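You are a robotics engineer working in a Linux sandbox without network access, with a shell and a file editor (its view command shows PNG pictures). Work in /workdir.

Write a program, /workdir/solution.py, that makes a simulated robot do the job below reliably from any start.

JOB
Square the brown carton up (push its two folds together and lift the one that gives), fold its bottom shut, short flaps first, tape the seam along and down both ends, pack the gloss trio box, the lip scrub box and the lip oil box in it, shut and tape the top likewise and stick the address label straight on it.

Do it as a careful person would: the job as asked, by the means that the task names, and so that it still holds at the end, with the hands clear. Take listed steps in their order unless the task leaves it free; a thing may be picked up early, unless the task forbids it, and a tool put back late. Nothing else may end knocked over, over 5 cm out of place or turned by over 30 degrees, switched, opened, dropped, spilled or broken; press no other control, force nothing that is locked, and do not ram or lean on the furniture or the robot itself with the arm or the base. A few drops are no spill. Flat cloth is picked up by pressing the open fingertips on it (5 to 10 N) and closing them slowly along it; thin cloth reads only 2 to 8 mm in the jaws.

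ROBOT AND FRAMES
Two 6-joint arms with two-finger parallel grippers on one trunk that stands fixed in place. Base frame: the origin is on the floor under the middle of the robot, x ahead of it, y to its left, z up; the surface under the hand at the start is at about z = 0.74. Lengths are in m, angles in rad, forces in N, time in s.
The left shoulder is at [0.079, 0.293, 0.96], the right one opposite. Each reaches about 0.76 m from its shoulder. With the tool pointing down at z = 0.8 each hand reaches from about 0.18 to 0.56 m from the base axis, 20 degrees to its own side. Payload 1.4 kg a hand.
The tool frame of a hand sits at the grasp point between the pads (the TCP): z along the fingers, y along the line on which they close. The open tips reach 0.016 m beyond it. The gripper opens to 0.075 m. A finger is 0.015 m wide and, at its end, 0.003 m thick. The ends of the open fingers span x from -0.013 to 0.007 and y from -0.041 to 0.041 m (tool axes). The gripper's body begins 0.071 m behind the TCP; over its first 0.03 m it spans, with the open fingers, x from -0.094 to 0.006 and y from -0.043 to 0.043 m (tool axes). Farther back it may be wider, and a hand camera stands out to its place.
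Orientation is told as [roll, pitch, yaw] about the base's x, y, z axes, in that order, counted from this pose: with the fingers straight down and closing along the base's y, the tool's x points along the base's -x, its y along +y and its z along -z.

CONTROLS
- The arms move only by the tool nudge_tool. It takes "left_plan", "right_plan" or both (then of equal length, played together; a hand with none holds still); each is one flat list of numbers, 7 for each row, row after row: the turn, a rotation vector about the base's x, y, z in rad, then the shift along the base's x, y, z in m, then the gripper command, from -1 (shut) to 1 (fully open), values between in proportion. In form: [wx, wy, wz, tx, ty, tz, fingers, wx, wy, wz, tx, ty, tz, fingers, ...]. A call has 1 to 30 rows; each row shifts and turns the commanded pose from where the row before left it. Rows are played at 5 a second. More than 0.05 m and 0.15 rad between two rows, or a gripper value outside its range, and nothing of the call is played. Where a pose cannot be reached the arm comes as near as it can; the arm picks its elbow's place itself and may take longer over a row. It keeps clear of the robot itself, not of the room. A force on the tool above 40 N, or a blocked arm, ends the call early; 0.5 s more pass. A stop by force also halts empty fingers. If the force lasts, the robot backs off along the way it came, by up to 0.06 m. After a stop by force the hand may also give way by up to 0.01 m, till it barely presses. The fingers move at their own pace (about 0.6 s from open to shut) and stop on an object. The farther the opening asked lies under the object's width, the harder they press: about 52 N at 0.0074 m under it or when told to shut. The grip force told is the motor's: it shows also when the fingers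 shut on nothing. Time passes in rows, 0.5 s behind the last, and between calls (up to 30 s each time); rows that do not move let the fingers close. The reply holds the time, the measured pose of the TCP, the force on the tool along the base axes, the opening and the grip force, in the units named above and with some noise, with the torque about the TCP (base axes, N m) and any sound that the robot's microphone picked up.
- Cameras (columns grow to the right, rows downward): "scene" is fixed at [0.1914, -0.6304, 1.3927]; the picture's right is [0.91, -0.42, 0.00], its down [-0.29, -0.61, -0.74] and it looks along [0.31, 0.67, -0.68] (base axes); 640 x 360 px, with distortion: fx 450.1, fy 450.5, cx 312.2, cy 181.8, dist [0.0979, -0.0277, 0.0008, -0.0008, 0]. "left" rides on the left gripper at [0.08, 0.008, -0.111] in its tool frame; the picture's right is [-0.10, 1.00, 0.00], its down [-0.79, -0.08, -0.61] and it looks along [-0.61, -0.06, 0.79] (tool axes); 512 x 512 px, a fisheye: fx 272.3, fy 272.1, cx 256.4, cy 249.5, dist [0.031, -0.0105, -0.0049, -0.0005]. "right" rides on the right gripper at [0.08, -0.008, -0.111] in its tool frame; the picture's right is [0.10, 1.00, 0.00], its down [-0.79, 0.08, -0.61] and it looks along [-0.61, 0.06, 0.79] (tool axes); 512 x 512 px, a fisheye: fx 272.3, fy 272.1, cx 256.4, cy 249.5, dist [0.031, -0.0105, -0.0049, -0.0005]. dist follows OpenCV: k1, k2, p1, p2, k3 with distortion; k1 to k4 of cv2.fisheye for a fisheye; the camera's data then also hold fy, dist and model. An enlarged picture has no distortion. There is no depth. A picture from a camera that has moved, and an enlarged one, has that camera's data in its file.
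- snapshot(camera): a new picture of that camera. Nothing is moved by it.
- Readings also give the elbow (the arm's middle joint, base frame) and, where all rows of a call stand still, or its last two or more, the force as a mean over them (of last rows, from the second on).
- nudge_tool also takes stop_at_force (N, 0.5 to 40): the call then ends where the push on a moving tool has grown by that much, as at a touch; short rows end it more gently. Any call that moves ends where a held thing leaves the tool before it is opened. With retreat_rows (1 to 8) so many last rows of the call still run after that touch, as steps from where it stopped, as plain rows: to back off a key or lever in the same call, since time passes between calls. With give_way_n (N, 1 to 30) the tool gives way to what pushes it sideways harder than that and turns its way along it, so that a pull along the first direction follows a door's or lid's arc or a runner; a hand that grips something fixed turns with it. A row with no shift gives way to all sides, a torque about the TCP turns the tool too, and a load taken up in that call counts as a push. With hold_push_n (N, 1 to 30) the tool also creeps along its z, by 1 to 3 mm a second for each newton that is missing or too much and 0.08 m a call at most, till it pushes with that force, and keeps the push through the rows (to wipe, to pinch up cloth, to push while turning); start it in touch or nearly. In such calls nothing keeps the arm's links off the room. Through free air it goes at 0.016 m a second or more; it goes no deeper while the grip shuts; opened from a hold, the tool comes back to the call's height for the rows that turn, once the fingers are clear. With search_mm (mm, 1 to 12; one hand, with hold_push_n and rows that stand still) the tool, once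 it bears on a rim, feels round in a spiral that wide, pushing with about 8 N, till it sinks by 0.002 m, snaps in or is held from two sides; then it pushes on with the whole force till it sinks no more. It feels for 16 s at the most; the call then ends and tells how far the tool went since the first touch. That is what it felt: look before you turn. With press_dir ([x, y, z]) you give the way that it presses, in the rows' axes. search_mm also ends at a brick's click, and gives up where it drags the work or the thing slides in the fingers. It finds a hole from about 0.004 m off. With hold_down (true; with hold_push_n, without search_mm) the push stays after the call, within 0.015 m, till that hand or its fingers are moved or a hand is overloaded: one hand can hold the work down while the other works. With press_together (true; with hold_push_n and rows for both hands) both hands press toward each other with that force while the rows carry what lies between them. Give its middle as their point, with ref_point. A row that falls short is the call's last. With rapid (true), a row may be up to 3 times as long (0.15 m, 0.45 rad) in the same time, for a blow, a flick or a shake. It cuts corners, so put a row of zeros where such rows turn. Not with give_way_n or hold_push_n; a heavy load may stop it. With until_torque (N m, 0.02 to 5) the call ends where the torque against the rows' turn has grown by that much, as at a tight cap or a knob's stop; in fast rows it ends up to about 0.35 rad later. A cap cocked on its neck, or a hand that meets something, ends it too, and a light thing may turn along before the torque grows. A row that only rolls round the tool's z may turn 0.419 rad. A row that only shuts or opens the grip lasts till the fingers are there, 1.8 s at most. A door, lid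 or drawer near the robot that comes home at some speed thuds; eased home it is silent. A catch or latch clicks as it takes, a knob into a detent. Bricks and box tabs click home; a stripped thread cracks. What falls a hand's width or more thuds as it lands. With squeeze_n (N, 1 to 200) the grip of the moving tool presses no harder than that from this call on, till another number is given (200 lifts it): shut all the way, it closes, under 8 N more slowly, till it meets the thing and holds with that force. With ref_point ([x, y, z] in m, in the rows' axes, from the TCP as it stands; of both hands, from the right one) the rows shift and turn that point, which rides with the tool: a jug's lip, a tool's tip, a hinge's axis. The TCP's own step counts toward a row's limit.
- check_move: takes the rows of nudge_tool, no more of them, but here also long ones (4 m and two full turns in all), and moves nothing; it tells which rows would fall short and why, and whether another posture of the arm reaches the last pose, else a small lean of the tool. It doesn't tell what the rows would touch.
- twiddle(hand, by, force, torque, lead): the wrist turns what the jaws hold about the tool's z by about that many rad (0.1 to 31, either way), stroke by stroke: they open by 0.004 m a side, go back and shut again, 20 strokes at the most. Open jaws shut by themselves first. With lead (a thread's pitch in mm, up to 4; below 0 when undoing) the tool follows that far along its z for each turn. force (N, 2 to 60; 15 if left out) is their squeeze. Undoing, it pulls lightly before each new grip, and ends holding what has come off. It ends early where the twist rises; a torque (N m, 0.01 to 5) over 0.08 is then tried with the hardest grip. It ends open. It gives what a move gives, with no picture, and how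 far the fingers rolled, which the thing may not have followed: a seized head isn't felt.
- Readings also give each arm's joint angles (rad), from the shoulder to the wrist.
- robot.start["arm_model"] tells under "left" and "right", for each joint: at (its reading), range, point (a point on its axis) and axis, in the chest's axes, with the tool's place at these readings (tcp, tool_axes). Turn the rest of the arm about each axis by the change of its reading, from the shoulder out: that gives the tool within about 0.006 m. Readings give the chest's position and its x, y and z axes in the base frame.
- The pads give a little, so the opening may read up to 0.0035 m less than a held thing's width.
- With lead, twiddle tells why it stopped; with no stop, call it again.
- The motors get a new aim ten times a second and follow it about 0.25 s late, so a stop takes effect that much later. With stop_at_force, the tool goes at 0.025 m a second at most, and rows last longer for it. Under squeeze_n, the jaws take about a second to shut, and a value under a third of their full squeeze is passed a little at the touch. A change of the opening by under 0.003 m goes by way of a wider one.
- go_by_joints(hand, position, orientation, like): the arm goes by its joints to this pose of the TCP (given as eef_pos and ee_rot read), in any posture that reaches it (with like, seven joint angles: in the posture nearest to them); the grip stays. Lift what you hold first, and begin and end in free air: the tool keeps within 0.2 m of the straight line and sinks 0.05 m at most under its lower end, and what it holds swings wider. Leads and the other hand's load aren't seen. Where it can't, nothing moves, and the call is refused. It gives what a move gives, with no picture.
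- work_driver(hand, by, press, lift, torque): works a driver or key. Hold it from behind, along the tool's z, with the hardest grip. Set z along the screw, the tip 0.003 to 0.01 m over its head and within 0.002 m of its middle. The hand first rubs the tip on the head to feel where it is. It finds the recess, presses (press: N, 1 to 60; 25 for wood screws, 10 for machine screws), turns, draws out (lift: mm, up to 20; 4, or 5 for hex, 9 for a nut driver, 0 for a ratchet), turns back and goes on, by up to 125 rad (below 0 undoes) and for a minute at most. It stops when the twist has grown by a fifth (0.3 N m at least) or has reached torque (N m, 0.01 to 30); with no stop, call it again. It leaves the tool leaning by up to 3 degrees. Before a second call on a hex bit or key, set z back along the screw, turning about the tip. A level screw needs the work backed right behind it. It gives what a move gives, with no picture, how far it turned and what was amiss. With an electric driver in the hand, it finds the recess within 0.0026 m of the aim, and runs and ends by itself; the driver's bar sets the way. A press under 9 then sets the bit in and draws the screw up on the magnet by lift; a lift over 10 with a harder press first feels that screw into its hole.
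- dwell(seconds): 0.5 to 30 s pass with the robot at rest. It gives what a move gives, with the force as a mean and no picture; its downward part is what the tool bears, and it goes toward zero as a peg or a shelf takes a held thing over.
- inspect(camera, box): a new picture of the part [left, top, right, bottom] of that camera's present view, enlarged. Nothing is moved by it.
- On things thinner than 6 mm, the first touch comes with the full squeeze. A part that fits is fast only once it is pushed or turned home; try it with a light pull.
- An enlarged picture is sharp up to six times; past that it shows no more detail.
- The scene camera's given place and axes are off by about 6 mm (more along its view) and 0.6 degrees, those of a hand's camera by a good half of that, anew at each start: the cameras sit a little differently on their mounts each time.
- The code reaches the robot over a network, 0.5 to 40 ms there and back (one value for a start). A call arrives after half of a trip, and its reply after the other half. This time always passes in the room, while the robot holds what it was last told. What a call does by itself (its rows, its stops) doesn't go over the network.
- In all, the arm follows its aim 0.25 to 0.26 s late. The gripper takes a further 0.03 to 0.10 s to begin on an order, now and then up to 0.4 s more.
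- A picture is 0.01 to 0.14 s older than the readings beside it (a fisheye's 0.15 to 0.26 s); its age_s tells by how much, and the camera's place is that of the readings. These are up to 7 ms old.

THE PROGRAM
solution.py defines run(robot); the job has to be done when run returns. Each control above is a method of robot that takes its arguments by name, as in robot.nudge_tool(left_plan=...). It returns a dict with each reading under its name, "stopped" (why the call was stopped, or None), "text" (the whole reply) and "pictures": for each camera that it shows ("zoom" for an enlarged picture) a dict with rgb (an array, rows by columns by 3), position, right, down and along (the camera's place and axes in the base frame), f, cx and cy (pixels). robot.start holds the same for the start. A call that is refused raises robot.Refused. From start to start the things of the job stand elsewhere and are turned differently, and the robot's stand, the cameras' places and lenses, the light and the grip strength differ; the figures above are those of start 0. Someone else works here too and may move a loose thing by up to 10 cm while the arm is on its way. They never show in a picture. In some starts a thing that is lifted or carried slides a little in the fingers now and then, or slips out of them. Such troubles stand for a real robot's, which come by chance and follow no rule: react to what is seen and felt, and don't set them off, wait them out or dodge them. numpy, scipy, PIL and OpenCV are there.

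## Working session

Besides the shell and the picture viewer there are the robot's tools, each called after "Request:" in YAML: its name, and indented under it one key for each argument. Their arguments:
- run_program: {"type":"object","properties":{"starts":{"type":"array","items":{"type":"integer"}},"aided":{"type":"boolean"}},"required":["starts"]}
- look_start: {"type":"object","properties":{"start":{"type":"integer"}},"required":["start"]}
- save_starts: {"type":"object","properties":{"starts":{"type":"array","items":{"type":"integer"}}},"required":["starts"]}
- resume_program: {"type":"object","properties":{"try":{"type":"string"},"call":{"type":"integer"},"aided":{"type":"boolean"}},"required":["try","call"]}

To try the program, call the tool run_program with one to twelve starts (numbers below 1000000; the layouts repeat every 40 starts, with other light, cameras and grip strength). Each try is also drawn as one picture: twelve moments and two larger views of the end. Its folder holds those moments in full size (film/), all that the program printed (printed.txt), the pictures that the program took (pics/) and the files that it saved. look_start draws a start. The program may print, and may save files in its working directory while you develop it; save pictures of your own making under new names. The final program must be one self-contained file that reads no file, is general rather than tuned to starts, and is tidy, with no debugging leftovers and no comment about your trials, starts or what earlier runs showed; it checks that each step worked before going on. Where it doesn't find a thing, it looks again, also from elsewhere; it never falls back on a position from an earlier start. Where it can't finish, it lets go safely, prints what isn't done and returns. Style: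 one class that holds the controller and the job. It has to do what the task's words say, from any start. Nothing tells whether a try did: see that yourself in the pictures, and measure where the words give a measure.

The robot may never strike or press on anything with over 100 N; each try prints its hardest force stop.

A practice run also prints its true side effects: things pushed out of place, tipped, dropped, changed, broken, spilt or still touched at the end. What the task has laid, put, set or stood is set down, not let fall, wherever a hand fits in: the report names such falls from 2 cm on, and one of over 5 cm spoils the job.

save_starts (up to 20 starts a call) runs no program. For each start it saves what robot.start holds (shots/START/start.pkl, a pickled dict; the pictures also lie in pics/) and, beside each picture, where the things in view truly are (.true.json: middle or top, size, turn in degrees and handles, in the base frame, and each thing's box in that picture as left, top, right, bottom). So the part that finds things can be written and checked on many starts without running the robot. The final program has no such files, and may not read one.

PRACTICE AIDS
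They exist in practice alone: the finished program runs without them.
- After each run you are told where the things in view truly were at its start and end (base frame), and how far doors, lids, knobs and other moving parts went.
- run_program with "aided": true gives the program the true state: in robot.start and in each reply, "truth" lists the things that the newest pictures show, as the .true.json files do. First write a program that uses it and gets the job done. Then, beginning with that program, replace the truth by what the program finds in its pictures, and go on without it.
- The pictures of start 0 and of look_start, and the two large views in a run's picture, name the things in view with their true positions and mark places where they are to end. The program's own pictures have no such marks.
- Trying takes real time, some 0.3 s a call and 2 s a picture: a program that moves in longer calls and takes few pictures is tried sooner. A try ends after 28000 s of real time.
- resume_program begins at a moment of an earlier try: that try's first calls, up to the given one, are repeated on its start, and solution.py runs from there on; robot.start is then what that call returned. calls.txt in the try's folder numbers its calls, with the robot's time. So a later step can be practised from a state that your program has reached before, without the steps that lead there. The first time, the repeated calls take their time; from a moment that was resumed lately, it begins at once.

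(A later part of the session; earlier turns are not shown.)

```bash
cd /workdir; cat src/c_move.py src/d_see.py src/z_dev.py src/x_survey.py
```

```text
class Packer:
    """The controller and the job."""

    def __init__(self, robot):
        self.robot, self.reading = robot, robot.start
        self.rng = np.random.default_rng(0)
        self.zero_error = {h: np.zeros(6) for h in HANDS}
        self.mount_error = {h: np.zeros(6) for h in HANDS}
        self.bias = {h: np.zeros(6) for h in HANDS}
        self.load = {h: (0., TIP) for h in HANDS}
        self.held = {h: None for h in HANDS}
        self.sent, self.target = {}, {}
        for h in HANDS:
            self.take_over(h, opening(self.reading[h + '_grip_width']))
        self.room = {'table': Box(vec(.6, 0, TABLE - .1), np.eye(3), vec(1, 2, .1)),
                     'trunk': Box(vec(-.025, 0, .86), np.eye(3), vec(.197, .425, .025)),
                     'mast': Box(vec(-.1, 0, 1.3), np.eye(3), vec(.08, .08, .5))}
        self.table_outline = self.carton = self.spot = None
        self.gun = self.gun_home = self.gun_in_hand = self.label = None
        self.boxes = {}

    # ------------------------------------------------------------ moving

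    def read_pose(self, h):
        R = Rotation.from_euler('xyz', self.reading[h + '_ee_rot']).as_matrix() * vec(-1, 1, -1)
        return np.array(self.reading[h + '_eef_pos']), R

    def joints(self, h):
        return inverse(h, *self.read_pose(h))[0] + self.zero_error[h]

    def pose(self, h):
        return Way(*forward(h, self.joints(h))[:2])

    def wanted(self, h):
        return Way(*forward(h, self.target[h].q)[:2])

    def lag(self, h, at=TIP):
        """How far the tool's point `at` has still to go to where it is wanted."""
        wanted, pose = self.wanted(h), self.pose(h)
        return wanted.p + wanted.R @ at - pose.p - pose.R @ at

    def width(self, h):
        return self.reading[h + '_grip_width']

    def take_over(self, h, grip):
        """Goes on from where the arm stands."""
        self.sent[h] = self.read_pose(h)
        self.target[h] = Target(self.joints(h), np.zeros(6), np.zeros(6), grip)
        self.bias[h] = np.zeros(6)

    def wait(self, seconds):
        self.reading = self.robot.dwell(seconds=seconds)

    def command_for(self, h, target):
        """The pose to send so that the soft joints come to rest at the target and exert its wrench."""
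        weight, centre = self.load[h]
        wrench = target.wrench + weight * np.r_[EZ, np.cross(forward(h, target.q)[1] @ centre, EZ)]
        q = (target.q - self.zero_error[h] + self.bias[h] + FRICTION * target.side
             + jacobian(h, target.q).T @ wrench / STIFFNESS)
        return forward(h, np.clip(q, LIMITS[:, 0] + .005, LIMITS[:, 1] - .005))[:2]

    def trim(self, h, free=(), at=TIP):
        """Makes up for what the joints trail by, but not for a trail of the point `at` along the directions `free`."""
        target = self.target[h]
        error = target.q - self.joints(h)
        if len(free):
            J = jacobian(h, target.q)
            N = np.array(free) @ (J[:3] + np.cross(J[3:].T, self.wanted(h).R @ at).T)
            error = error - (N / STIFFNESS).T @ np.linalg.solve((N / STIFFNESS) @ N.T, N @ error)
        most = vec(4, 4, 4, 12, 12, 12) * DEG
        self.bias[h] = np.clip(self.bias[h] + .7 * error, -most, most)
        self.target[h] = target._replace(side=np.clip(target.side + error / (.4 * DEG), -1, 1))

    @staticmethod
    def next_target(before, q, wrench, grip):
        return Target(q, np.clip(before.side + (q - before.q) / (.15 * DEG), -1, 1), wrench, grip)

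    def play(self, targets):
        """Sends a list of joint targets, one for each moving hand in each row."""
        rows, sent = [], {h: self.sent[h] for h in targets[0]}
        for target in targets:
            step = {}
            for h in sent:
                p, R = self.command_for(h, target[h])
                step[h] = np.r_[turn_of(R @ sent[h][1].T), p - sent[h][0]]
            n = int(max(max(length(x[:3]) / .149, length(x[3:]) / .0495) for x in step.values())) + 1
            for _ in range(n):
                sent = {h: (sent[h][0] + x[3:] / n, turn(x[:3] / n) @ sent[h][1]) for h, x in step.items()}
                rows.append(({h: [*map(float, x / n), float(target[h].grip)] for h, x in step.items()}, sent, target))
        for i in range(0, len(rows), 30):
            part = rows[i:i + 30]
            self.reading = self.robot.nudge_tool(**{h + '_plan': [x for row in part for x in row[0][h]] for h in sent})
            self.sent.update(part[-1][1])
            self.target.update(part[-1][2])
            if self.reading['stopped'] or 'out of reach' in self.reading['text']:
                for h in sent:
                    self.take_over(h, self.target[h].grip)
                raise Trouble(f"a move was stopped ({self.reading['stopped'] or 'out of reach'})")

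    def move(self, paths, speed=.1, spin=.6, rest=1):
        """Moves the hands together along straight lines through their waypoints."""
        paths = {h: path if isinstance(path, list) else [path] for h, path in paths.items()}
        now, targets, count = {h: self.target[h] for h in paths}, [], max(map(len, paths.values()))
        for i in range(count):
            stretches, rows = {}, 1
            for h, path in paths.items():
                way, (p0, R0) = path[min(i, len(path) - 1)], forward(h, now[h].q)[:2]
                p, R = p0 if way.p is None else way.p, R0 if way.R is None else way.R
                force = np.zeros(3) if way.force is None else way.force
                start, rotation = p0 + R0 @ way.at, turn_of(R @ R0.T)
                shift, change = p + R @ way.at - start, np.r_[force, np.cross(R @ way.at, force)] - now[h].wrench
                stretches[h] = way, start, shift, R0, rotation, now[h], change
                rows = max(rows, 5 * length(shift) / speed, 5 * length(rotation) / spin, length(change[:3]) / 4)
            for t in pace(rows, i == count - 1):
                for h, (way, start, shift, R0, rotation, first, change) in stretches.items():
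                    R = turn(rotation * t) @ R0
                    q, margin = inverse(h, start + shift * t - R @ way.at, R)
                    if margin < -4 * DEG:
                        raise Trouble(f'the {h} arm cannot reach a place on its way')
                    grip = first.grip if way.grip is None else way.grip
                    now[h] = self.next_target(now[h], q, first.wrench + change * t, grip)
                targets.append(dict(now))
        self.play(targets + targets[-1:] * rest)

    def jaws(self, h, grip):
        self.play([{h: self.target[h]._replace(grip=grip)}] * 5)

    def balls(self, h, q=None, grip=None):
        target = self.target[h]
        return arm_balls(h, target.q if q is None else q, target.grip if grip is None else grip, self.held[h])

    def clearance(self, h, q, grip=None, ignore=(), touching=False, extra=()):
        """Least distance of the arm in the postures q from the room and the other arm."""
        centres, radii = self.balls(h, q, grip)
        if touching:
            radii[FINGER_ENDS] = -1
        joints, t = forward(h, q)[2], np.linspace(0, 1, 5)[:, None]
        boxes = [box for name, box in self.room.items() if not name.startswith(ignore)] + list(extra)
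        gaps = [(box_gap(box, centres) - radii).min(-1) for box in boxes]
        gaps.append(ball_gap((centres[..., :-11, :], radii[:-11]), (joints[..., 1:2, :] * (1 - t) + joints[..., 2:3, :] * t, t[:, 0] * 0 + .052)))
        if 'arm' not in ignore:
            gaps.append(ball_gap((centres, radii), self.balls(OTHER[h])) - .01)
        return np.min(gaps, 0)

    def rate(self, h, paths, ignore=(), room=.015, extra=()):
        """For each path: 1 where it keeps well off the joints' limits and the room, below 0 where it does not."""
        q, margin = inverse(h, np.array([[w.p for w in path] for path in paths]),
                            np.array([[w.R for w in path] for path in paths]))
        score = np.minimum(margin.min(1) / (20 * DEG), 1)
        score[np.abs(np.diff(q, axis=1)).max((1, 2), initial=0) > 2.2] = -1
        some = score > 0
        if some.any():
            gap = self.clearance(h, q[some], paths[0][0].grip, ignore, True, extra).min(1)
            score[some] = np.minimum(score[some], gap / room)
        return score

    def choose(self, h, options, path_of, ignore=(), room=.015, extra=()):
        """The option whose path rates best, earlier ones being preferred."""
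        score = self.rate(h, [path_of(option) for option in options], ignore, room, extra)
        best = np.argmax(score - np.linspace(0, .3, len(options)))
        if score[best] < -.3:
            raise Trouble(f'the {h} hand finds no room for its work')
        return options[best]

    def route(self, h, goal, grip):
        """The postures by which the arm gets to the goal and keeps off everything."""
        start, t = self.target[h].q, np.linspace(0, 1, 16)[:, None]
        ends = self.clearance(h, np.array([start, goal]), grip)

        def cost(*via):
            legs = list(zip((start, *via), (*via, goal)))
            q = np.concatenate([a + (b - a) * t for a, b in legs])
            p = forward(h, q)[0]
            need = np.minimum(ends[0] + .3 * length(p - p[0]), ends[1] + .3 * length(p - p[-1])) - .003
            lack = (np.minimum(need, .03) - self.clearance(h, q, grip)).max()
            return max(lack, 0), sum(np.abs(b - a).max() for a, b in legs)

        best, best_via = cost(), []
        for i in range(600):
            if best[0] == 0 and (i == 0 or i > 50):
                break
            if len(best_via) and i % 2:
                around, spread = best_via, .3
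            else:
                shares = vec(.5) if i % 4 else vec(.1, .9)
                around, spread = start + (goal - start) * shares[:, None] + vec(0, -.15, -.1, 0, 0, 0), 1
            via = around + spread * vec(.3, .35, .35, .35, .3, .15) * self.rng.normal(size=around.shape)
            via = np.clip(via, LIMITS[:, 0] + .1, LIMITS[:, 1] - .1)
            tried = cost(*via)
            if tried < best:
                best, best_via = tried, via
        if best[0] > .015:
            raise Trouble(f'the {h} arm finds no free way')
        return [*best_via, goal]

    def go(self, h, way, spin=.9):
        """Takes the hand through free air to the waypoint."""
        goal, margin = inverse(h, way.p, way.R)
        if margin < -2 * DEG:
            raise Trouble(f'the {h} arm cannot reach its place')
        now, targets = self.target[h], []
        grip = now.grip if way.grip is None else way.grip
        self.bias[h] = np.zeros(6)
        for q in self.route(h, goal, max(grip, now.grip)):
            q0 = now.q
            rows = max(5 * (np.abs(q - q0) * vec(1, 1, 1, .8, .8, .7)).max() / spin,
                       length(forward(h, q)[0] - forward(h, q0)[0]) / (.06 * spin), 1)
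            for t in pace(rows, q is goal):
                now = self.next_target(now, q0 + (q - q0) * t, np.zeros(6), grip)
                targets.append({h: now})
        self.play(targets + targets[-1:])


    # ------------------------------------------------------------ looking

    def view_of(self, h):
        picture, (p, R) = self.reading['pictures'][h], self.read_pose(h)
        mount = Way((picture['position'] - p) @ R, R.T @ np.c_[picture['right'], picture['down'], picture['along']])
        return View(h, {k: self.joints(k) - self.zero_error[k] for k in HANDS},
                    {k: opening(self.width(k)) for k in HANDS}, mount,
                    [picture[k] for k in ('f', 'fy', 'cx', 'cy')] + list(picture['dist']),
                    np.log(picture['rgb'].astype(np.float32) + 8))

    def snap(self, h):
        self.reading = {**self.reading, **self.robot.snapshot(camera=h)}
        return self.view_of(h)

    def camera(self, view):
        return camera_of(view, self.zero_error[view.hand], self.mount_error[view.hand])

    def perch(self, h, azimuth, pitch, radius=.26, z=1.02):
        """A waypoint high over the near part of the table; the azimuth counts outward."""
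        out = heading(azimuth if h == 'left' else -azimuth)
        return Way(at_height(ROOT[h] + out * radius, z), frame_zx(mix(-EZ, out, pitch), -out), 1)

    def rest(self, h):
        self.go(h, self.perch(h, 5, 15))

    def overview(self):
        views = []
        for h in HANDS:
            for posture in ((-45, 22), (-30, -3, .24, .98), (20, 0, .24, .98), (10, 22)):
                self.go(h, self.perch(h, *posture))
                views.append(self.snap(h))
        return views

    def gauge_ways(self, h, centre, count=5):
        """Views of the centre from postures that differ as much as they can."""
        ways = [gaze_at(centre, mix(-EZ, heading(a), lean), distance, heading(b))
                for a, b, lean, distance in self.rng.uniform((0, 0, 0, .25), (360, 360, 52, .4), (4000, 4))]
        ways = [way for way, score in zip(ways, self.rate(h, [[way] for way in ways], room=.05)) if score > .6]
        if len(ways) < count:
            raise Trouble(f'the {h} camera cannot be brought over the carton')
        q = np.array([inverse(h, way.p, way.R)[0] for way in ways])
        J = np.array([np.c_[jacobian(h, x), np.eye(6)[:, :2] * .5] for x in q]) * vec(10, 10, 10, 3, 3, 3)[:, None]
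        known, chosen = np.eye(8), []
        for _ in range(count):
            gains = known + np.swapaxes(J, 1, 2) @ J
            chosen.append(np.argmax(np.linalg.slogdet(gains)[1] - 9 * np.isin(range(len(q)), chosen)))
            known = gains[chosen[-1]]
        return [ways[i] for i in sorted(chosen, key=lambda i: q[i, 5])]


# ================================================================ development shim (not in the final program)
import builtins, pickle, sys, os, glob, time, traceback
np.set_printoptions(precision=4, suppress=True, linewidth=200)
LOG = None
def log(*a):
    builtins.print(*a, file=LOG, flush=True)
def I(x): return ','.join(str(int(round(v))) for v in np.ravel(x))
def plain(x):
    if isinstance(x, tuple) and hasattr(x, '_fields'): return {'__nt': type(x).__name__, 'v': [plain(v) for v in x]}
    if isinstance(x, dict): return {k: plain(v) for k, v in x.items()}
    if isinstance(x, (list, tuple)): return type(x)(plain(v) for v in x)
    return x
def unplain(x):
    if isinstance(x, dict) and '__nt' in x: return globals()[x['__nt']](*[unplain(v) for v in x['v']])
    if isinstance(x, dict): return {k: unplain(v) for k, v in x.items()}
    if isinstance(x, (list, tuple)): return type(x)(unplain(v) for v in x)
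    return x
def caller(skip=()):
    f = sys._getframe(2); names = []
    while f and len(names) < 2:
        if f.f_code.co_name not in ('play', 'move', 'go', 'snap', 'view_of', 'attempt', '<lambda>') + skip: names.append(f'{f.f_code.co_name}:{f.f_lineno}')
        f = f.f_back
    return names[0]
class Spy:
    def __init__(s, robot): s.r, s.n, s.truth, s.start, s.Refused = robot, 0, {}, robot.start, robot.Refused; s.take(robot.start)
    def take(s, reply):
        for t in reply.get('truth') or []: s.truth[t['name']] = t
        s.fresh = reply.get('truth') or []
        return reply
    def __getattr__(s, name):
        def call(**k):
            s.n += 1
            return s.take(getattr(s.r, name)(**k))
        return call
class Dev(Packer):
    def __init__(s, robot):
        super().__init__(Spy(robot)); s.pics = 0
    def view_of(s, h):
        v = super().view_of(h); s.pics += 1; name = f'{s.pics:03d}_{h[0]}'
        cv2.imwrite(name + '.png', s.reading['pictures'][h]['rgb'][:, :, ::-1])
        pickle.dump(plain(dict(view=v._replace(image=None), truth=s.robot.truth, fresh=s.robot.fresh, side=s.target[h].side, state=s.state(), where=caller())), open(name + '.pkl', 'wb'))
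        return v
    def state(s): return {k: v for k, v in s.__dict__.items() if k not in ('robot', 'reading', 'rng', 'pics')}
    def play(s, targets):
        try: super().play(targets)
        except Trouble:
            log('STOP', caller(), s.reading['text'][:700]); log({h: [I(t[h].q / DEG) for t in targets[::3]] for h in targets[0]}, {h: I(s.joints(h) / DEG) for h in HANDS}); raise
def run(robot):
    global LOG
    LOG = open('log.txt', 'w'); t0 = time.time()
    s = Dev(robot)
    for h in HANDS: s.view_of(h)
    s.room['far'] = Box(vec(.8, -.35, .85), np.eye(3), vec(.22, .5, .16)); s.room['side'] = Box(vec(.6, -.8, .85), np.eye(3), vec(.22, .27, .16))
    s.room['low'] = Box(vec(.6, 0, .74), np.eye(3), vec(.45, 1, .08))
    s.overview()
    for h in HANDS:
        for box in ([0, 0, 200, 200], [156, 0, 356, 200], [312, 0, 512, 200], [0, 130, 200, 330], [312, 130, 512, 330])[:0]: s.robot.inspect(camera=h, box=box)
    T = s.robot.truth; log(sorted(T))
    t = T.get('brown carton')
    if t:
        c = at_height(t['centre'], TABLE) + heading(t['yaw']) * .08
        for h in HANDS[::-1]:
            for way in s.gauge_ways(h, c, 6):
                try: s.go(h, way)
                except Trouble: s.go(h, way)
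                s.snap(h); log(h, I(s.joints(h) / DEG), I(s.lag(h) * 1e3))
            s.rest(h)
    pickle.dump(T, open('truth.pkl', 'wb')); log('real', time.time() - t0, 'sim', s.reading['time_s'], 'at', t0)
```

```bash
cd /workdir; echo ------; cat sq.py; echo ------; cat ro.py
```

```text
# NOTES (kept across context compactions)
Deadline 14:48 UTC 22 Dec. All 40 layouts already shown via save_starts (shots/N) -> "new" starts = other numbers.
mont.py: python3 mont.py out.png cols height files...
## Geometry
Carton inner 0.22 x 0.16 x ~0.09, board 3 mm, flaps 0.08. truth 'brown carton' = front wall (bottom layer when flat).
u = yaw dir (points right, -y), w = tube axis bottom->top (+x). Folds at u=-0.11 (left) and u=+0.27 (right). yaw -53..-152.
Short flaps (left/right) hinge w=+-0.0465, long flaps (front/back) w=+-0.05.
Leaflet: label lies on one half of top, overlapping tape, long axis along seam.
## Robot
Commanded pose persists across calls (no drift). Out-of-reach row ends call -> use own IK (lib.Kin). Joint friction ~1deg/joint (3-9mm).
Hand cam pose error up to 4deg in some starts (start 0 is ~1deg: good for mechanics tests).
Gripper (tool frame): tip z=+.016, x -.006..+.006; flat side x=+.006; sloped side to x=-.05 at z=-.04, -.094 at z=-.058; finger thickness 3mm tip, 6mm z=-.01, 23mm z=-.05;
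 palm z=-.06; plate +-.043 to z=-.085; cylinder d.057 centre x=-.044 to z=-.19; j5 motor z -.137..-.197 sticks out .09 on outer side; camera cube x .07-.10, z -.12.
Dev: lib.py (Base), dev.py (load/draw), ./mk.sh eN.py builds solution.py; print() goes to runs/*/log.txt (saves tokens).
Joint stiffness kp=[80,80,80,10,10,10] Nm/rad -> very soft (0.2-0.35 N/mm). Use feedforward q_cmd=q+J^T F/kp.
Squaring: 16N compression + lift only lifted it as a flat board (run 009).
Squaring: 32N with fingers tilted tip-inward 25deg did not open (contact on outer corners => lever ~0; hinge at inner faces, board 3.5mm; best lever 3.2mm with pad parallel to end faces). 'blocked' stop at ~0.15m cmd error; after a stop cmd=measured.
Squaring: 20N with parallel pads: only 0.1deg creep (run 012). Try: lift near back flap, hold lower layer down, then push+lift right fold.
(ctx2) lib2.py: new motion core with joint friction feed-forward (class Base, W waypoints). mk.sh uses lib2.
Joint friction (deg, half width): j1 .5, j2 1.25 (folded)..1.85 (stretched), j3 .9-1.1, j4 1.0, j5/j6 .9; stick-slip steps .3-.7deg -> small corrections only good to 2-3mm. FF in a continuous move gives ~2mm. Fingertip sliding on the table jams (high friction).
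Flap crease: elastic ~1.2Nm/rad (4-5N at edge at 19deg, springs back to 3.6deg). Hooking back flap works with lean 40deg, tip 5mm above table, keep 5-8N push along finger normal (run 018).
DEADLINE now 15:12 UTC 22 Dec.
SQUARING WORKS (run 019, e7.py): closed fingers, closing dir along u; left leaning out 25deg (undercut), right leaning in 8deg (overhang); 15N, lift right fold 60mm, then 25N -> opens to 25deg (limited by fold height).
Walls spring back ~62deg (92->30, 117->52): must over-fold to ~152. Opens at 15-20N. Base.save()/states.pkl restores my controller state on resume_program; s.mem for own data.
------
def square(s,T=10):
    c,C=carton_true(s.truth); u,w=C[:,0],C[:,1]
    def P(a,b,z): return c+C@A(a,b-.01,z)
    def RL(a): return rv(w*-a*D)@frame_zx(-EZ,-w)
    def RR(a): return rv(w*a*D)@frame_zx(-EZ,u)
    s.goto(left=tip(P(-.125,0,.05),RL(25),-1),right=tip(P(.29,0,.05),RR(20),-1))
    s.move(left=tip(P(-.119,0,.0),RL(25)),right=tip(P(.287,0,.002),RR(20)),v=.05); brief(s,'down')
    def stage(F,th,a,b,steep=None,out=0):
        f=A(.11+.16*np.cos(th*D),0,.16*np.sin(th*D)); d=C@unit(f+A(.11,0,0))
        if steep: d=C@A(np.cos(steep*D),0,np.sin(steep*D))
        return tip(P(-.113,0,0),RL(a),F=F*d-3*EZ),tip(P(*f+A(.004+out,0,-.003)),RR(b),F=-F*d)
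    for st in ((15,0,25,20),(15,22,25,15),(22,22,25,15),(9,45,30,10),(6,75,35,0),(5,93,42,0),(9,97,42,0,70)):
        l,r=stage(*st); r=s.move(left=l,right=r,v=.08,w=.4)
    brief(s,f'{st}')
    s.move(left=[tip(P(-.19,-.03,.07),RL(42))],v=.1); s.goto(left=W(A(.28,.26,.92),ori(0,-.2,0)));  brief(s,'left away')
    s.move(right=[stage(7,118,0,0,75)[1],stage(7,135,0,0,80)[1]],v=.06); brief(s,135)
    if T: s.wait(T)
    s.move(right=[stage(2,118,0,0,75)[1],stage(0,100,0,0,75,.005)[1],stage(0,80,0,0,75,.015)[1],tip(P(.17,0,.2),RR(0))],v=.08); brief(s,'free')
------
def roll_path(h,c0,c1,n0,n1,half,reach,gam,p0,way,fl=1):
    """one hand's waypoints for a quarter turn about the grip axis n (left to right); reach(a): how far the carton hangs below the grip"""
    k=1 if h=='left' else -1
    def at(c,n,a,out=0,F=0):
        b=p0+(a if way>0 else 90-a); d=np.cross(EZ,n)*cs(b)[0]-EZ*cs(b)[1]
        return tip(c-n*k*(half+.002+out),frame_zx(n*k*cs(gam)[0]+d*cs(gam)[1],-d*fl),.2,F*n*k)
    P=[at(c0+EZ*.02,n0,0,.04),at(c0,n0,0,.012),at(c0,n0,0),at(c0,n0,0,0,6)]
    for a in range(0,91,15):
        m=c0+(c1-c0)*a/90; m[2]=TABLE+reach(a)+.015; P.append(at(m,unit(n0+(n1-n0)*a/90),a,0,6))
    return P+[at(c1-EZ*.003,n1,90,0,6),at(c1,n1,90),at(c1,n1,90,.03)]
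def roll(s,c0,c1,n0,n1,half,side,way=1):
    reach=lambda a:(c0[2]-TABLE)*cs(a)[0]+(c1[2]-TABLE)*cs(a)[1]
    P={}
    for h in HANDS:
        O=[(g,p,fl) for g in (40,47,33,54) for fl in (1,-1) for p in (25,15,35,5,45,55)]
        C=[roll_path(h,c0,c1,n0,n1,half,reach,g,p,way,fl) for g,p,fl in O]; i=s.choose(h,C,('carton',),False); P[h]=C[i]; print(O[i])
    part=lambda a,b:{h:P[h][a:b] for h in HANDS}
    s.goto(**{h:P[h][0] for h in HANDS}); qs(s)
    s.move(**part(1,2)); brief(s,'near'); s.move(**part(2,4),v=.04); brief(s,'grip')
    s.move(**part(4,8),v=.1,w=.5); brief(s,'half'); s.snap('scene'); s.move(**part(8,11),v=.1,w=.5); brief(s,'turned'); tube(s,(c1,EX))
    s.move(**part(11,12),v=.04); brief(s,'down'); s.move(**part(12,14),v=.06); s.snap('scene'); brief(s,'free')
def put_gun(s,o,G):
    gp,gR=s.mem['grasp']; p,R=o+G@gp,G@gR
    s.goto(right=W(p+EZ*.06,R),w=.5); s.trim('right'); s.move(right=W(p+EZ*.02),v=.04); s.trim('right'); brief(s,'over',['right'])
    s.move(right=W(p),v=.03); s.load['right']=(0.,A(0,0,0)); s.bias['right']*=0; s.move(right=W(p),hold=2); brief(s,'down',['right']); s.snap('right')
    s.move(right=W(g=.4),hold=4); s.held['right']=None; s.move(right=W(p+EZ*.08)); s.snap('right'); print(s.truth['red tape gun']); true_room(s)
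```

```bash
cd /workdir; cat ff.py; echo ------; cat lf.py; echo ------; cat gn.py; echo -----; cat dbg.py
```

```text
def short_flaps(s,c,u,zh,T=10,amax=140):
    f=np.cross(EZ,u); c=A(c[0],c[1],zh); F={h:6. for h in HANDS}
    def geo(h,a):
        n=u*(1 if h=='left' else -1); return n,EZ*np.cos(a*D)+n*np.sin(a*D),n*np.cos(a*D)-EZ*np.sin(a*D)
    def W2(a,r=.064,out=0,k=0,lean=28):
        o={}
        for h in HANDS:
            n,e,m=geo(h,a)
            z=unit(-EZ*np.cos(lean*D)+n*np.sin(lean*D)+f*.15)
            o[h]=tip(c-n*.11+e*r-m*(.006+out),frame_zx(z,-n),-1,k*F[h]*m)
        return o
    def seq(*L): return {h:[x[h] for x in L] for h in HANDS}
    s.goto(**W2(0,out=.04)); qs(s)
    s.move(**W2(0,out=.0),v=.06); brief(s,'touch')
    for a in (15,30,45,60,75,90,105,120,130,amax):
        s.move(**W2(a,k=min(a/25,1)),v=.04); brief(s,f"{a} {F['left']:.1f} {F['right']:.1f}")
        for h in HANDS: F[h]=float(np.clip(F[h]+200*(s.want(h)[0]-s.pose(h)[0])@geo(h,a)[2],2,12))
    qs(s); s.wait(T); brief(s,'held')
    s.move(**seq(W2(115,k=.4),W2(85),W2(60,r=.07,out=.02),W2(10,r=.08,out=.03)),v=.07); brief(s,'free'); return tube(s)
------
def turn_by_flap(s,h,c,u,ztop,to,yaw):
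    u1=heading(yaw); c=A(c[0],c[1],ztop-.018); c1=A(*to,ztop-.018)
    def P(c,u,g,side,k,lean): f=np.cross(EZ,u); return W(c+f*.0815*side,frame_zy(-EZ*cs(lean)[0]+u*cs(lean)[1],f*k),g)
    opts=[(side,k,lean) for lean in (0,-15,15,-30,30,-45,45) for side in (-1,1) for k in (1,-1)]
    o=opts[s.choose(h,[[shifted(P(c,u,0,*o),EZ*.04),P(c,u,0,*o),shifted(P(c1,u1,0,*o),EZ*.04)] for o in opts],('carton',))]; print(o)
    s.goto(**{h:shifted(P(c,u,0,*o),EZ*.04)}); qs(s)
    s.move(**{h:P(c,u,0,*o)},v=.06); s.move(**{h:W(g=-1)},hold=5); print('width',s.last[h+'_grip_width'])
    s.move(**{h:[shifted(P(c,u,-1,*o),EZ*.006),shifted(P(c1,u1,-1,*o),EZ*.006),P(c1,u1,-1,*o)]},v=.08,w=.4); brief(s,'turned')
    s.move(**{h:W(g=0)},hold=4); s.move(**{h:shifted(P(c1,u1,0,*o),EZ*.04)}); s.snap('scene'); return tube(s,(c1,u1))
def fold_pair(s,c,n0,half,zh,F0,T=4,r=.06):
    """folds the two flaps whose hinges lie at c -+ n0*half; the left hand works toward +n0"""
    c=A(c[0],c[1],zh); Rs={}; N={'left':n0,'right':-n0}; u=np.cross(EZ,n0)
    def geo(h,a): n=N[h]; return n,EZ*cs(a)[0]+n*cs(a)[1],n*cs(a)[0]-EZ*cs(a)[1]
    def on(h,R,a,out=0,F=None,r=r):
        n,e,m=geo(h,a); return poke(c-n*half+e*r-m*(.003+out),R,m,F)
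    def stop(h,R,out=0,F=None): return on(h,R,0,out,F,-.02)
    for h in HANDS:
        n=N[h]; C=fan(-EZ+n*.9,u,(10,20),(0,180,30,-30,150,210)); Rs[h]=C[s.choose(h,[[on(h,R,0,.025),on(h,R,0),on(h,R,90),stop(h,R,.005)] for R in C],('carton flap',),False,fence=(c,n))]
    s.goto(right=on('right',Rs['right'],0,.025),left=stop('left',Rs['left'],.025)); qs(s)
    for h,o in (('right','left'),('left','right')):
        F=F0; R=Rs[h]
        s.move(**{h:on(h,R,0),o:stop(o,Rs[o])},v=.06); brief(s,'near')
        for a in (10,25,45,65,80,90):
            n,e,m=geo(h,a); P=F*(m-e*.4*cs(a)[0])
            s.move(**{h:on(h,R,a,0,P),o:stop(o,Rs[o],0,-n*(P@n))},v=.05); brief(s,f"{a} {F:.1f}")
            F=float(np.clip(F+150*s.lag(h)@m,F0*.5,F0*1.6))
        s.wait(T)
        path=[on(h,R,65,0,F*.3*geo(h,65)[2]),on(h,R,40,.005),on(h,R,15,.02,r=.07)]
        if h=='right': s.move(right=path+[on(h,R,0,.025),stop(h,R,.025)],left=[stop(o,Rs[o])]*3+[stop(o,Rs[o],.025),on(o,Rs[o],0,.025)],v=.08)
        else: s.move(left=path,right=[stop(o,Rs[o])]*2+[stop(o,Rs[o],.03)],v=.08)
        brief(s,'free'); c1,R1=tube(s,(c,u))
    return c1,R1
def hold_flaps(s,c,u,zt,xh=.06,F=16):
    f=np.cross(EZ,u); c=A(c[0],c[1],zt)-u*xh
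    C=[frame_zy(-EZ*cs(a)[0]+u*cs(a)[1],f*k) for a in (40,35,45,30) for k in (1,-1)]
    R=C[s.choose('left',[[tip(c+EZ*.07,R,1),tip(c+EZ*.004,R,0)] for R in C],('carton flap',))]
    s.goto(left=tip(c+EZ*.075,R,1)); qs(s)
    s.move(left=[tip(c+EZ*.045,R,1),tip(c+EZ*.025,R,.6,-EZ*F*.6),tip(c+EZ*.004,R,.3,-EZ*F)],v=.03); brief(s,'hold'); print(s.last['left_grip_width'])
    return tube(s,(c+u*xh,u))
------
ROL=A(.141,-.050,0)
GB=np.array([[x,-.017,0,.019] for x in (-.14,-.11,-.08,-.05)]+[[.036+.026*cs(a)[0],.009+.026*cs(a)[1],0,.032] for a in range(0,360,60)]+[[x,y,z,.012] for x,y in ((.141,-.05),(.118,-.034),(.1,-.02)) for z in (-.018,.018)])
def grasp(t,fl=-1,xg=-.045): return A(xg,-.017,-.004),frame_zy(A(np.sin(t*D),0,-np.cos(t*D)),EY*fl)
def gun_true(s):
    t=s.truth['red tape gun']; return A(*t['centre']),rv(EZ*t['yaw']*D)
def pick_gun(s,t=15):
    o,G=gun_true(s); gp,gR=grasp(t); p,R=o+G@gp,G@gR
    s.goto(right=W(p+EZ*.07,R,.6)); qs(s); s.snap('right')
    s.move(right=W(p),v=.06); brief(s,'at gun',['right'])
    s.move(right=W(g=-1),hold=6); print('width',s.last['right_grip_width'],s.last['right_grasp_force']); brief(s,'shut',['right']); s.snap('right')
    s.room.pop('gun',0); s.held['right']=np.c_[(GB[:,:3]-gp)@gR,GB[:,3]]; s.mem['grasp']=(gp,gR)
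    s.move(right=W(p+EZ*.08),v=.05); s.wait(1);  brief(s,'lifted',['right']); jlog(s,'',['right']); s.snap('right'); print(s.truth['red tape gun'],s.last['right_moment'])
def gun_at(s,c,X,a,b,th,F=None):
    gp,gR=s.mem['grasp']
    gx=-X*cs(th)[0]-EZ*cs(th)[1]; gy=-X*cs(th)[1]+EZ*cs(th)[0]; G=np.c_[gx,gy,np.cross(gx,gy)]
    return tip(c+X*a+EZ*b,G@gR,None,F,(ROL-gp)@gR)
-----
import builtins
_log=open('log.txt','w') if not __name__.startswith('lib') else None
def print(*a,**k):
    if _log: builtins.print(*a,file=_log,flush=True)
    else: builtins.print(*a,**k)
def carton_true(truth):
    t=truth['brown carton inside']; y=t['yaw']*D
    R=np.c_[A(np.cos(y),np.sin(y),0),A(-np.sin(y),np.cos(y),0),EZ]
    p=np.array(t['top'])+R[:,1]*.045; p[2]=.74
    return p,R
def I(x): return ','.join(str(int(round(v))) for v in x)
def brief(s,tag,hands=HANDS):
    o=str(tag)+' '
    for h in hands:
        p,R=s.pose(h); o+=f"{h[0]}:{I(p*1e3)} e{I(-s.lag(h)*1e3)} F{I(s.force(h))} "
    print(o, s.angles())
def jlog(s,tag,hands=HANDS):
    print(tag,*[f"{h[0]} e{I((s.pose(h)[0]-s.want(h)[0])*1e3)} q{I((s.q(h)-s.now[h].q)/D*10)} b{I(s.bias[h]/D*10)}" for h in hands])
def tipzoom(s,h,half=70,name=None):
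    x=256
    return s.zoom(h,[x-half,215-half,x+half,215+half],name)

DRY=False
def tube(s,guess=None):
    """true frame of the squared carton: centre of the walls; X=u (left->right), Z=bottom->top"""
    if DRY and guess is not None: return guess[0],np.c_[guess[1],np.cross(EZ,guess[1]),EZ]
    a=[];b=[]
    for t in s.last['truth']:
        n=t['name'].split()
        if n[:2]!=['brown','carton'] or 'centre' not in t: continue
        side=n[2] if len(n)>2 else 'front'
        d={'front':EY,'back':-EY,'left':-EX,'right':EX}[side]; long=side in('front','back'); r=.08 if long else .11
        if n[-1]=='flap':
            z=EZ if n[3]=='top' else -EZ; an=t['now']*D
            p=d*r+z*(.05 if long else .0465)+rv(np.cross(d,z)*an)@(z*.04+d*.0015)
        else: p=d*(r+.0015)
        a.append(p); b.append(t['centre'])
    a=np.array(a);b=np.array(b); R=Rot.align_vectors(b-b.mean(0),a-a.mean(0))[0].as_matrix()
    c=b.mean(0)-R@a.mean(0)
    print('   tube',len(a),I(c*1e3),'u',I(R[:,0]*100),'w',I(R[:,2]*100),'res',round(np.abs(a@R.T+c-b).max()*1e3,1))
    return c,R
def qs(s,tag=''): print(tag,*[h[0]+I(s.q(h)/D) for h in HANDS])

def true_room(s):
    for k,n in (('feeder','label feeder'),('leaflet','carton leaflet'),('gun','red tape gun'),('box gloss','gloss trio box'),('box scrub','lip scrub box'),('box oil','lip oil box')):
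        if n in s.truth: t=s.truth[n]; s.room[k]=Box(A(*t['centre']),rv(EZ*t['yaw']*D),A(*t['size'])/2)
```

```bash
cd /workdir; cat e13.py; echo ------; cat e14.py; echo ------; cat e17.py; echo -----; cat e18.py
```

```text
def views(s,tag):
    s.zoom('scene',[230,90,460,250],tag)
    print(tag,'gun',s.truth['red tape gun']['centre'],[ {k:v for k,v in t.items() if k!='box'} for n,t in s.truth.items() if 'tape' in n and 'gun' not in n])
def run(robot):
    s=Base(robot); true_room(s); s.room.pop('gun',0)
    off=pickle.load(open('/workdir/v/off.pkl','rb'))
    if not DRY:
        for h in HANDS: s.cmd[h]=(s.cmd[h][0]+off[h][0],s.cmd[h][1]@off[h][1])
    c,R=tube(s,(A(.44,-.04,.87),heading(-30))); u=R[:,0]*np.sign(-R[1,0]); c[2]=.923; X=-u; B=np.c_[X,np.cross(EZ,X),EZ]
    gp,gR=grasp(15); gp=gp+A(-.005,0,.012); s.mem['grasp']=(gp,gR); s.load['right']=(4.5,(A(.03,0,0)-gp)@gR); at=(ROL-gp)@gR
    L=s.want('left'); L=W(L.p+A(-.015,.01,0),L.R); s.mem['L']=tuple(L)
    def go(a,b,th,n=None,Fn=0,Ft=0*EZ):
        F=Ft+(0 if n is None else n*Fn)
        s.move(right=gun_at(s,c,X,a,b,th,F),left=L._replace(F=-X*(F@X)-16*EZ),v=.04,w=.3)
        print(I((a*1e3,b*1e3,th)),'lag',I(s.lag('right',at)@B*1e3),'rot',I(logR(s.pose('right')[1]@s.want('right').R.T)@B/D),'b',I(s.bias['right']/D*10),'F',I(s.force('right')@B),s.angles())
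        s.trim('right',[] if n is None else [n],at)
    for a in (-.16,-.15,-.14,-.13): go(a,-.04,72)
    go(-.125,-.04,72,X,5); views(s,'a')
    for b in (-.03,-.02,-.01,0): go(-.125,b,72,X,4,EZ*2)
    views(s,'b'); tube(s,(c,u))
    go(-.125,.012,72,X,1,EZ*2); go(-.122,.022,72,None,0,EZ*2); go(-.11,.02,72,None,0,X*1.5+EZ); views(s,'c')
    for a in (-.1,-.085,-.07): go(a,.012,75,-EZ,5,X*2)
    views(s,'d')
    for a in (-.05,-.03,-.01): go(a,.012,78,-EZ,5,X*2)
    views(s,'e'); tube(s,(c,u)); s.snap('left')
------
def views(s,tag):
    s.zoom('scene',[200,100,400,250],tag)
def look_pose(h,target,dirn,dist,up):
    k=1 if h=='left' else -1
    R=frame_zx(dirn,up)@frame_zx(A(-.3,0,1),EX).T
    return W(target-unit(dirn)*dist-R@A(.08,.008*k,-.111),R,1)
def look(s,h,target,dirs,dist,name):
    C=[look_pose(h,target,d,dist,heading(a)) for d in dirs for a in range(0,360,30)]
    s.goto(**{h:C[s.choose(h,[[x] for x in C],room=.04)]}); p=s.snap(h,name)
    if p: x=project(p,target); s.zoom(h,np.clip([x[0]-110,x[1]-110,x[0]+110,x[1]+110],0,511),name+'z')
def run(robot):
    s=Base(robot); true_room(s); s.room.pop('gun',0)
    c,R=tube(s,(A(.44,-.04,.87),heading(-30))); u=R[:,0]*np.sign(-R[1,0]); c[2]=.923; X=-u; f=np.cross(EZ,u); B=np.c_[X,np.cross(EZ,X),EZ]
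    gp,gR=s.mem['grasp']; at=(ROL-gp)@gR; set_carton(s,c,u,.923,(None,None)); s.held['right']=np.c_[(GB[:,:3]-gp)@gR,GB[:,3]]
    L=s.want('left')
    s.move(left=[L,shifted(L,EZ*.03+X*.03)],v=.05); brief(s,'off')
    path=[gun_at(s,c,X,*x) for x in ((0,.012,78),(.03,.012,62),(.07,.012,47),(.113,.012,40),(.125,-.05,40),(.135,-.05,80))]
    C=fan(-EZ-f*.5+u*.5,f,(12,24)); P=c+f*.06+u*.03
    Q=np.array([ik('right',w.p,w.R)[0] for w in path]); body=s.body('right',Q)
    q,m=ik('left',np.array([poke(P,R,-EZ).p for R in C]),np.array(C))
    g=np.min([ball_gap(s.body('left',q,-1),(b,body[1])) for b in body[0]],0)
    sc=np.minimum(np.minimum(g/.03,m/(20*D)),s.gap('left',q,-1,(),False,True)/.01); i=sc.argmax(); print(i,g[i],m[i]/D,I(q[i]/D)); RL=C[i]
    s.goto(left=poke(P+EZ*.03,RL,-EZ)); s.move(left=[poke(P,RL,-EZ),poke(P,RL,-EZ,-12*EZ)],v=.04); brief(s,'hold')
    def go(a,b,th,n=None,Fn=0,Ft=0*EZ):
        F=Ft+(0 if n is None else n*Fn)
        s.move(right=gun_at(s,c,X,a,b,th,F),left=poke(P,RL,-EZ,-12*EZ-X*(F@X)),v=.04,w=.3)
        print(I((a*1e3,b*1e3,th)),'lag',I(s.lag('right',at)@B*1e3),'rot',I(logR(s.pose('right')[1]@s.want('right').R.T)@B/D),'b',I(s.bias['right']/D*10),'F',I(s.force('right')@B))
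        s.trim('right',[] if n is None else [n],at)
    for a,th in ((.01,70),(.03,62),(.05,54),(.07,47),(.09,42),(.105,40)): go(a,.012,th,-EZ,5,X*1.5)
    views(s,'a'); tube(s,(c,u))
    for k in (10,35,60,85): go(.113+.012*cs(k)[1],.012*cs(k)[0],40,-EZ*cs(k)[0]-X*cs(k)[1],4,X*cs(k)[0]-EZ*cs(k)[1])
    views(s,'b'); tube(s,(c,u))
    for b in (-.012,-.025,-.038,-.05): go(.125,b,40,-X,4,-EZ)
    views(s,'c'); tube(s,(c,u))
    for th in (48,56,64,72,80): go(.116-.0277*cs(th+64.4)[0] if th>52 else .125,-.05,th,-X,3,-EZ)
    views(s,'d'); tube(s,(c,u))
    go(.17,-.05,70); go(.17,.04,70)
    s.goto(right=W(s.want('right').p+A(0,-.3,0),rv(EZ*-.5)@s.want('right').R),w=.4)
    s.move(left=[poke(P,RL,-EZ),poke(P+EZ*.04,RL,-EZ)])
    look(s,'left',c+X*.11,[u-EZ*.6,u-EZ,u-EZ-f*.5],.22,'end')
------
def lab(s,tag,h='right',z=None):
    t=s.truth['address label']; print(tag,{k:v for k,v in t.items() if k not in('name','box')},round(s.last['left_grip_width'],4))
def run(robot):
    s=Base(robot); true_room(s); s.room.pop('gun',0); L,a=label_true(s); b=np.cross(EZ,a)
    c,R=tube(s,(A(.44,-.04,.87),heading(-30))); u=R[:,0]*np.sign(-R[1,0]); f=np.cross(EZ,u); c[2]=.923
    put_gun(s,A(.453,-.576,.769),rv(EZ*21*D))
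    if DRY: s.room.pop('gun',0)
    def H(a,be,k): return frame_zy(a*cs(be)[0]-EZ*cs(be)[1],EZ*k)
    P=L-a*.043
    look(s,'right',P+a*.04+EZ*.04,[b*1+a*.15-EZ*.55,b+a*.2-EZ*.7],.33,'x',0)
    def see(tag,P):
        p=s.snap('right',tag) if tag=='in' else None; X=s.mem.setdefault('px',project(p,P+a*.04+EZ*.06) if p else A(256,150)); s.zoom('right',np.clip([X[0]-100,X[1]-100,X[0]+100,X[1]+100],0,511),tag+'z')
        lab(s,tag); brief(s,tag,['left'])
    O=[(be,k) for be in (22,27) for k in (1,-1)]
    be,k=O[s.choose('left',[[tip(P-a*.05,H(a,*o),-.3),tip(P,H(a,*o),-.3)] for o in O],('feeder',))]; R=H(a,be,k)
    s.goto(left=tip(P-a*.05,R,-.3)); s.trim('left'); s.move(left=tip(P-a*.025,R),v=.04); s.trim('left'); tipzoom(s,'left',90)
    s.move(left=tip(P,R),v=.03); tipzoom(s,'left',90); see('in',P)
    s.move(left=W(g=-1),hold=5); see('shut',P)
    s.move(left=tip(P+EZ*.02+a*.003,R),v=.03); see('up20',P)
    s.move(left=tip(P+EZ*.05+a*.01,R),v=.03); see('up50',P)
    s.move(left=tip(P+EZ*.09+a*.02,R),v=.03); see('up90',P)
    s.move(left=tip(P+EZ*.14,R),v=.05); see('up140',P); tipzoom(s,'left',160)
-----
def lab(s,tag,h='right',z=None):
    t=s.truth['address label']; print(tag,{k:v for k,v in t.items() if k not in('name','box')},round(s.last['left_grip_width'],4))
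def run(robot):
    s=Base(robot); true_room(s)
    c,R=tube(s,(A(.44,-.04,.87),heading(-30))); u=R[:,0]*np.sign(-R[1,0]); f=np.cross(EZ,u); c[2]=.923
    k=np.sign(s.want('left').R[2,1]); R=frame_zy(u*cs(27)[0]-EZ*cs(27)[1],EZ*k); M=c+f*.035; E=M+u*.057
    look(s,'right',M,[f*1-u*.2-EZ*.7,f-u*.4-EZ*.7],.25,'x',0)
    def see(tag,cam='right'):
        if cam=='scene': s.zoom('scene',[230,100,390,220],tag+'z')
        else:
            p=s.snap('right',tag) if 'p2' not in s.mem else None; X=s.mem.setdefault('p2',project(p,M+EZ*.02) if p else A(256,150)); s.zoom('right',np.clip([X[0]-110,X[1]-110,X[0]+110,X[1]+110],0,511),tag+'z')
        lab(s,tag); brief(s,tag,['left'])
    arc=lambda a,r=.099: tip(E-u*r*cs(a)[0]+EZ*(r*cs(a)[1]),R,-1)
    s.move(left=shifted(arc(42),EZ*.05)); s.trim('left'); s.move(left=shifted(arc(42),EZ*.015),v=.04); s.trim('left'); see('over')
    s.move(left=arc(36),v=.03); s.trim('left'); see('touch')
    s.move(left=[arc(25),arc(15,.1)],v=.03); s.trim('left'); see('15')
    s.move(left=arc(5,.101),v=.03); see('5')
    C=fan(-EZ+f*.5-u*.3,f,(12,24)); P=M+u*.01; Q=C[s.choose('right',[[poke(P+EZ*.04,Q,-EZ),poke(P,Q,-EZ),poke(P+u*.04,Q,-EZ)] for Q in C])]
    s.goto(right=poke(P+EZ*.04,Q,-EZ)); s.move(right=[poke(P,Q,-EZ),poke(P,Q,-EZ,-6*EZ)],v=.04); see('press','scene')
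    s.move(left=W(g=-.7),hold=4); see('open','scene')
    w=s.want('left'); s.move(left=shifted(w,-u*.03),v=.02); see('back','scene')
    s.move(left=shifted(w,-u*.06+EZ*.04),v=.05); see('away','scene'); s.snap('left')
```

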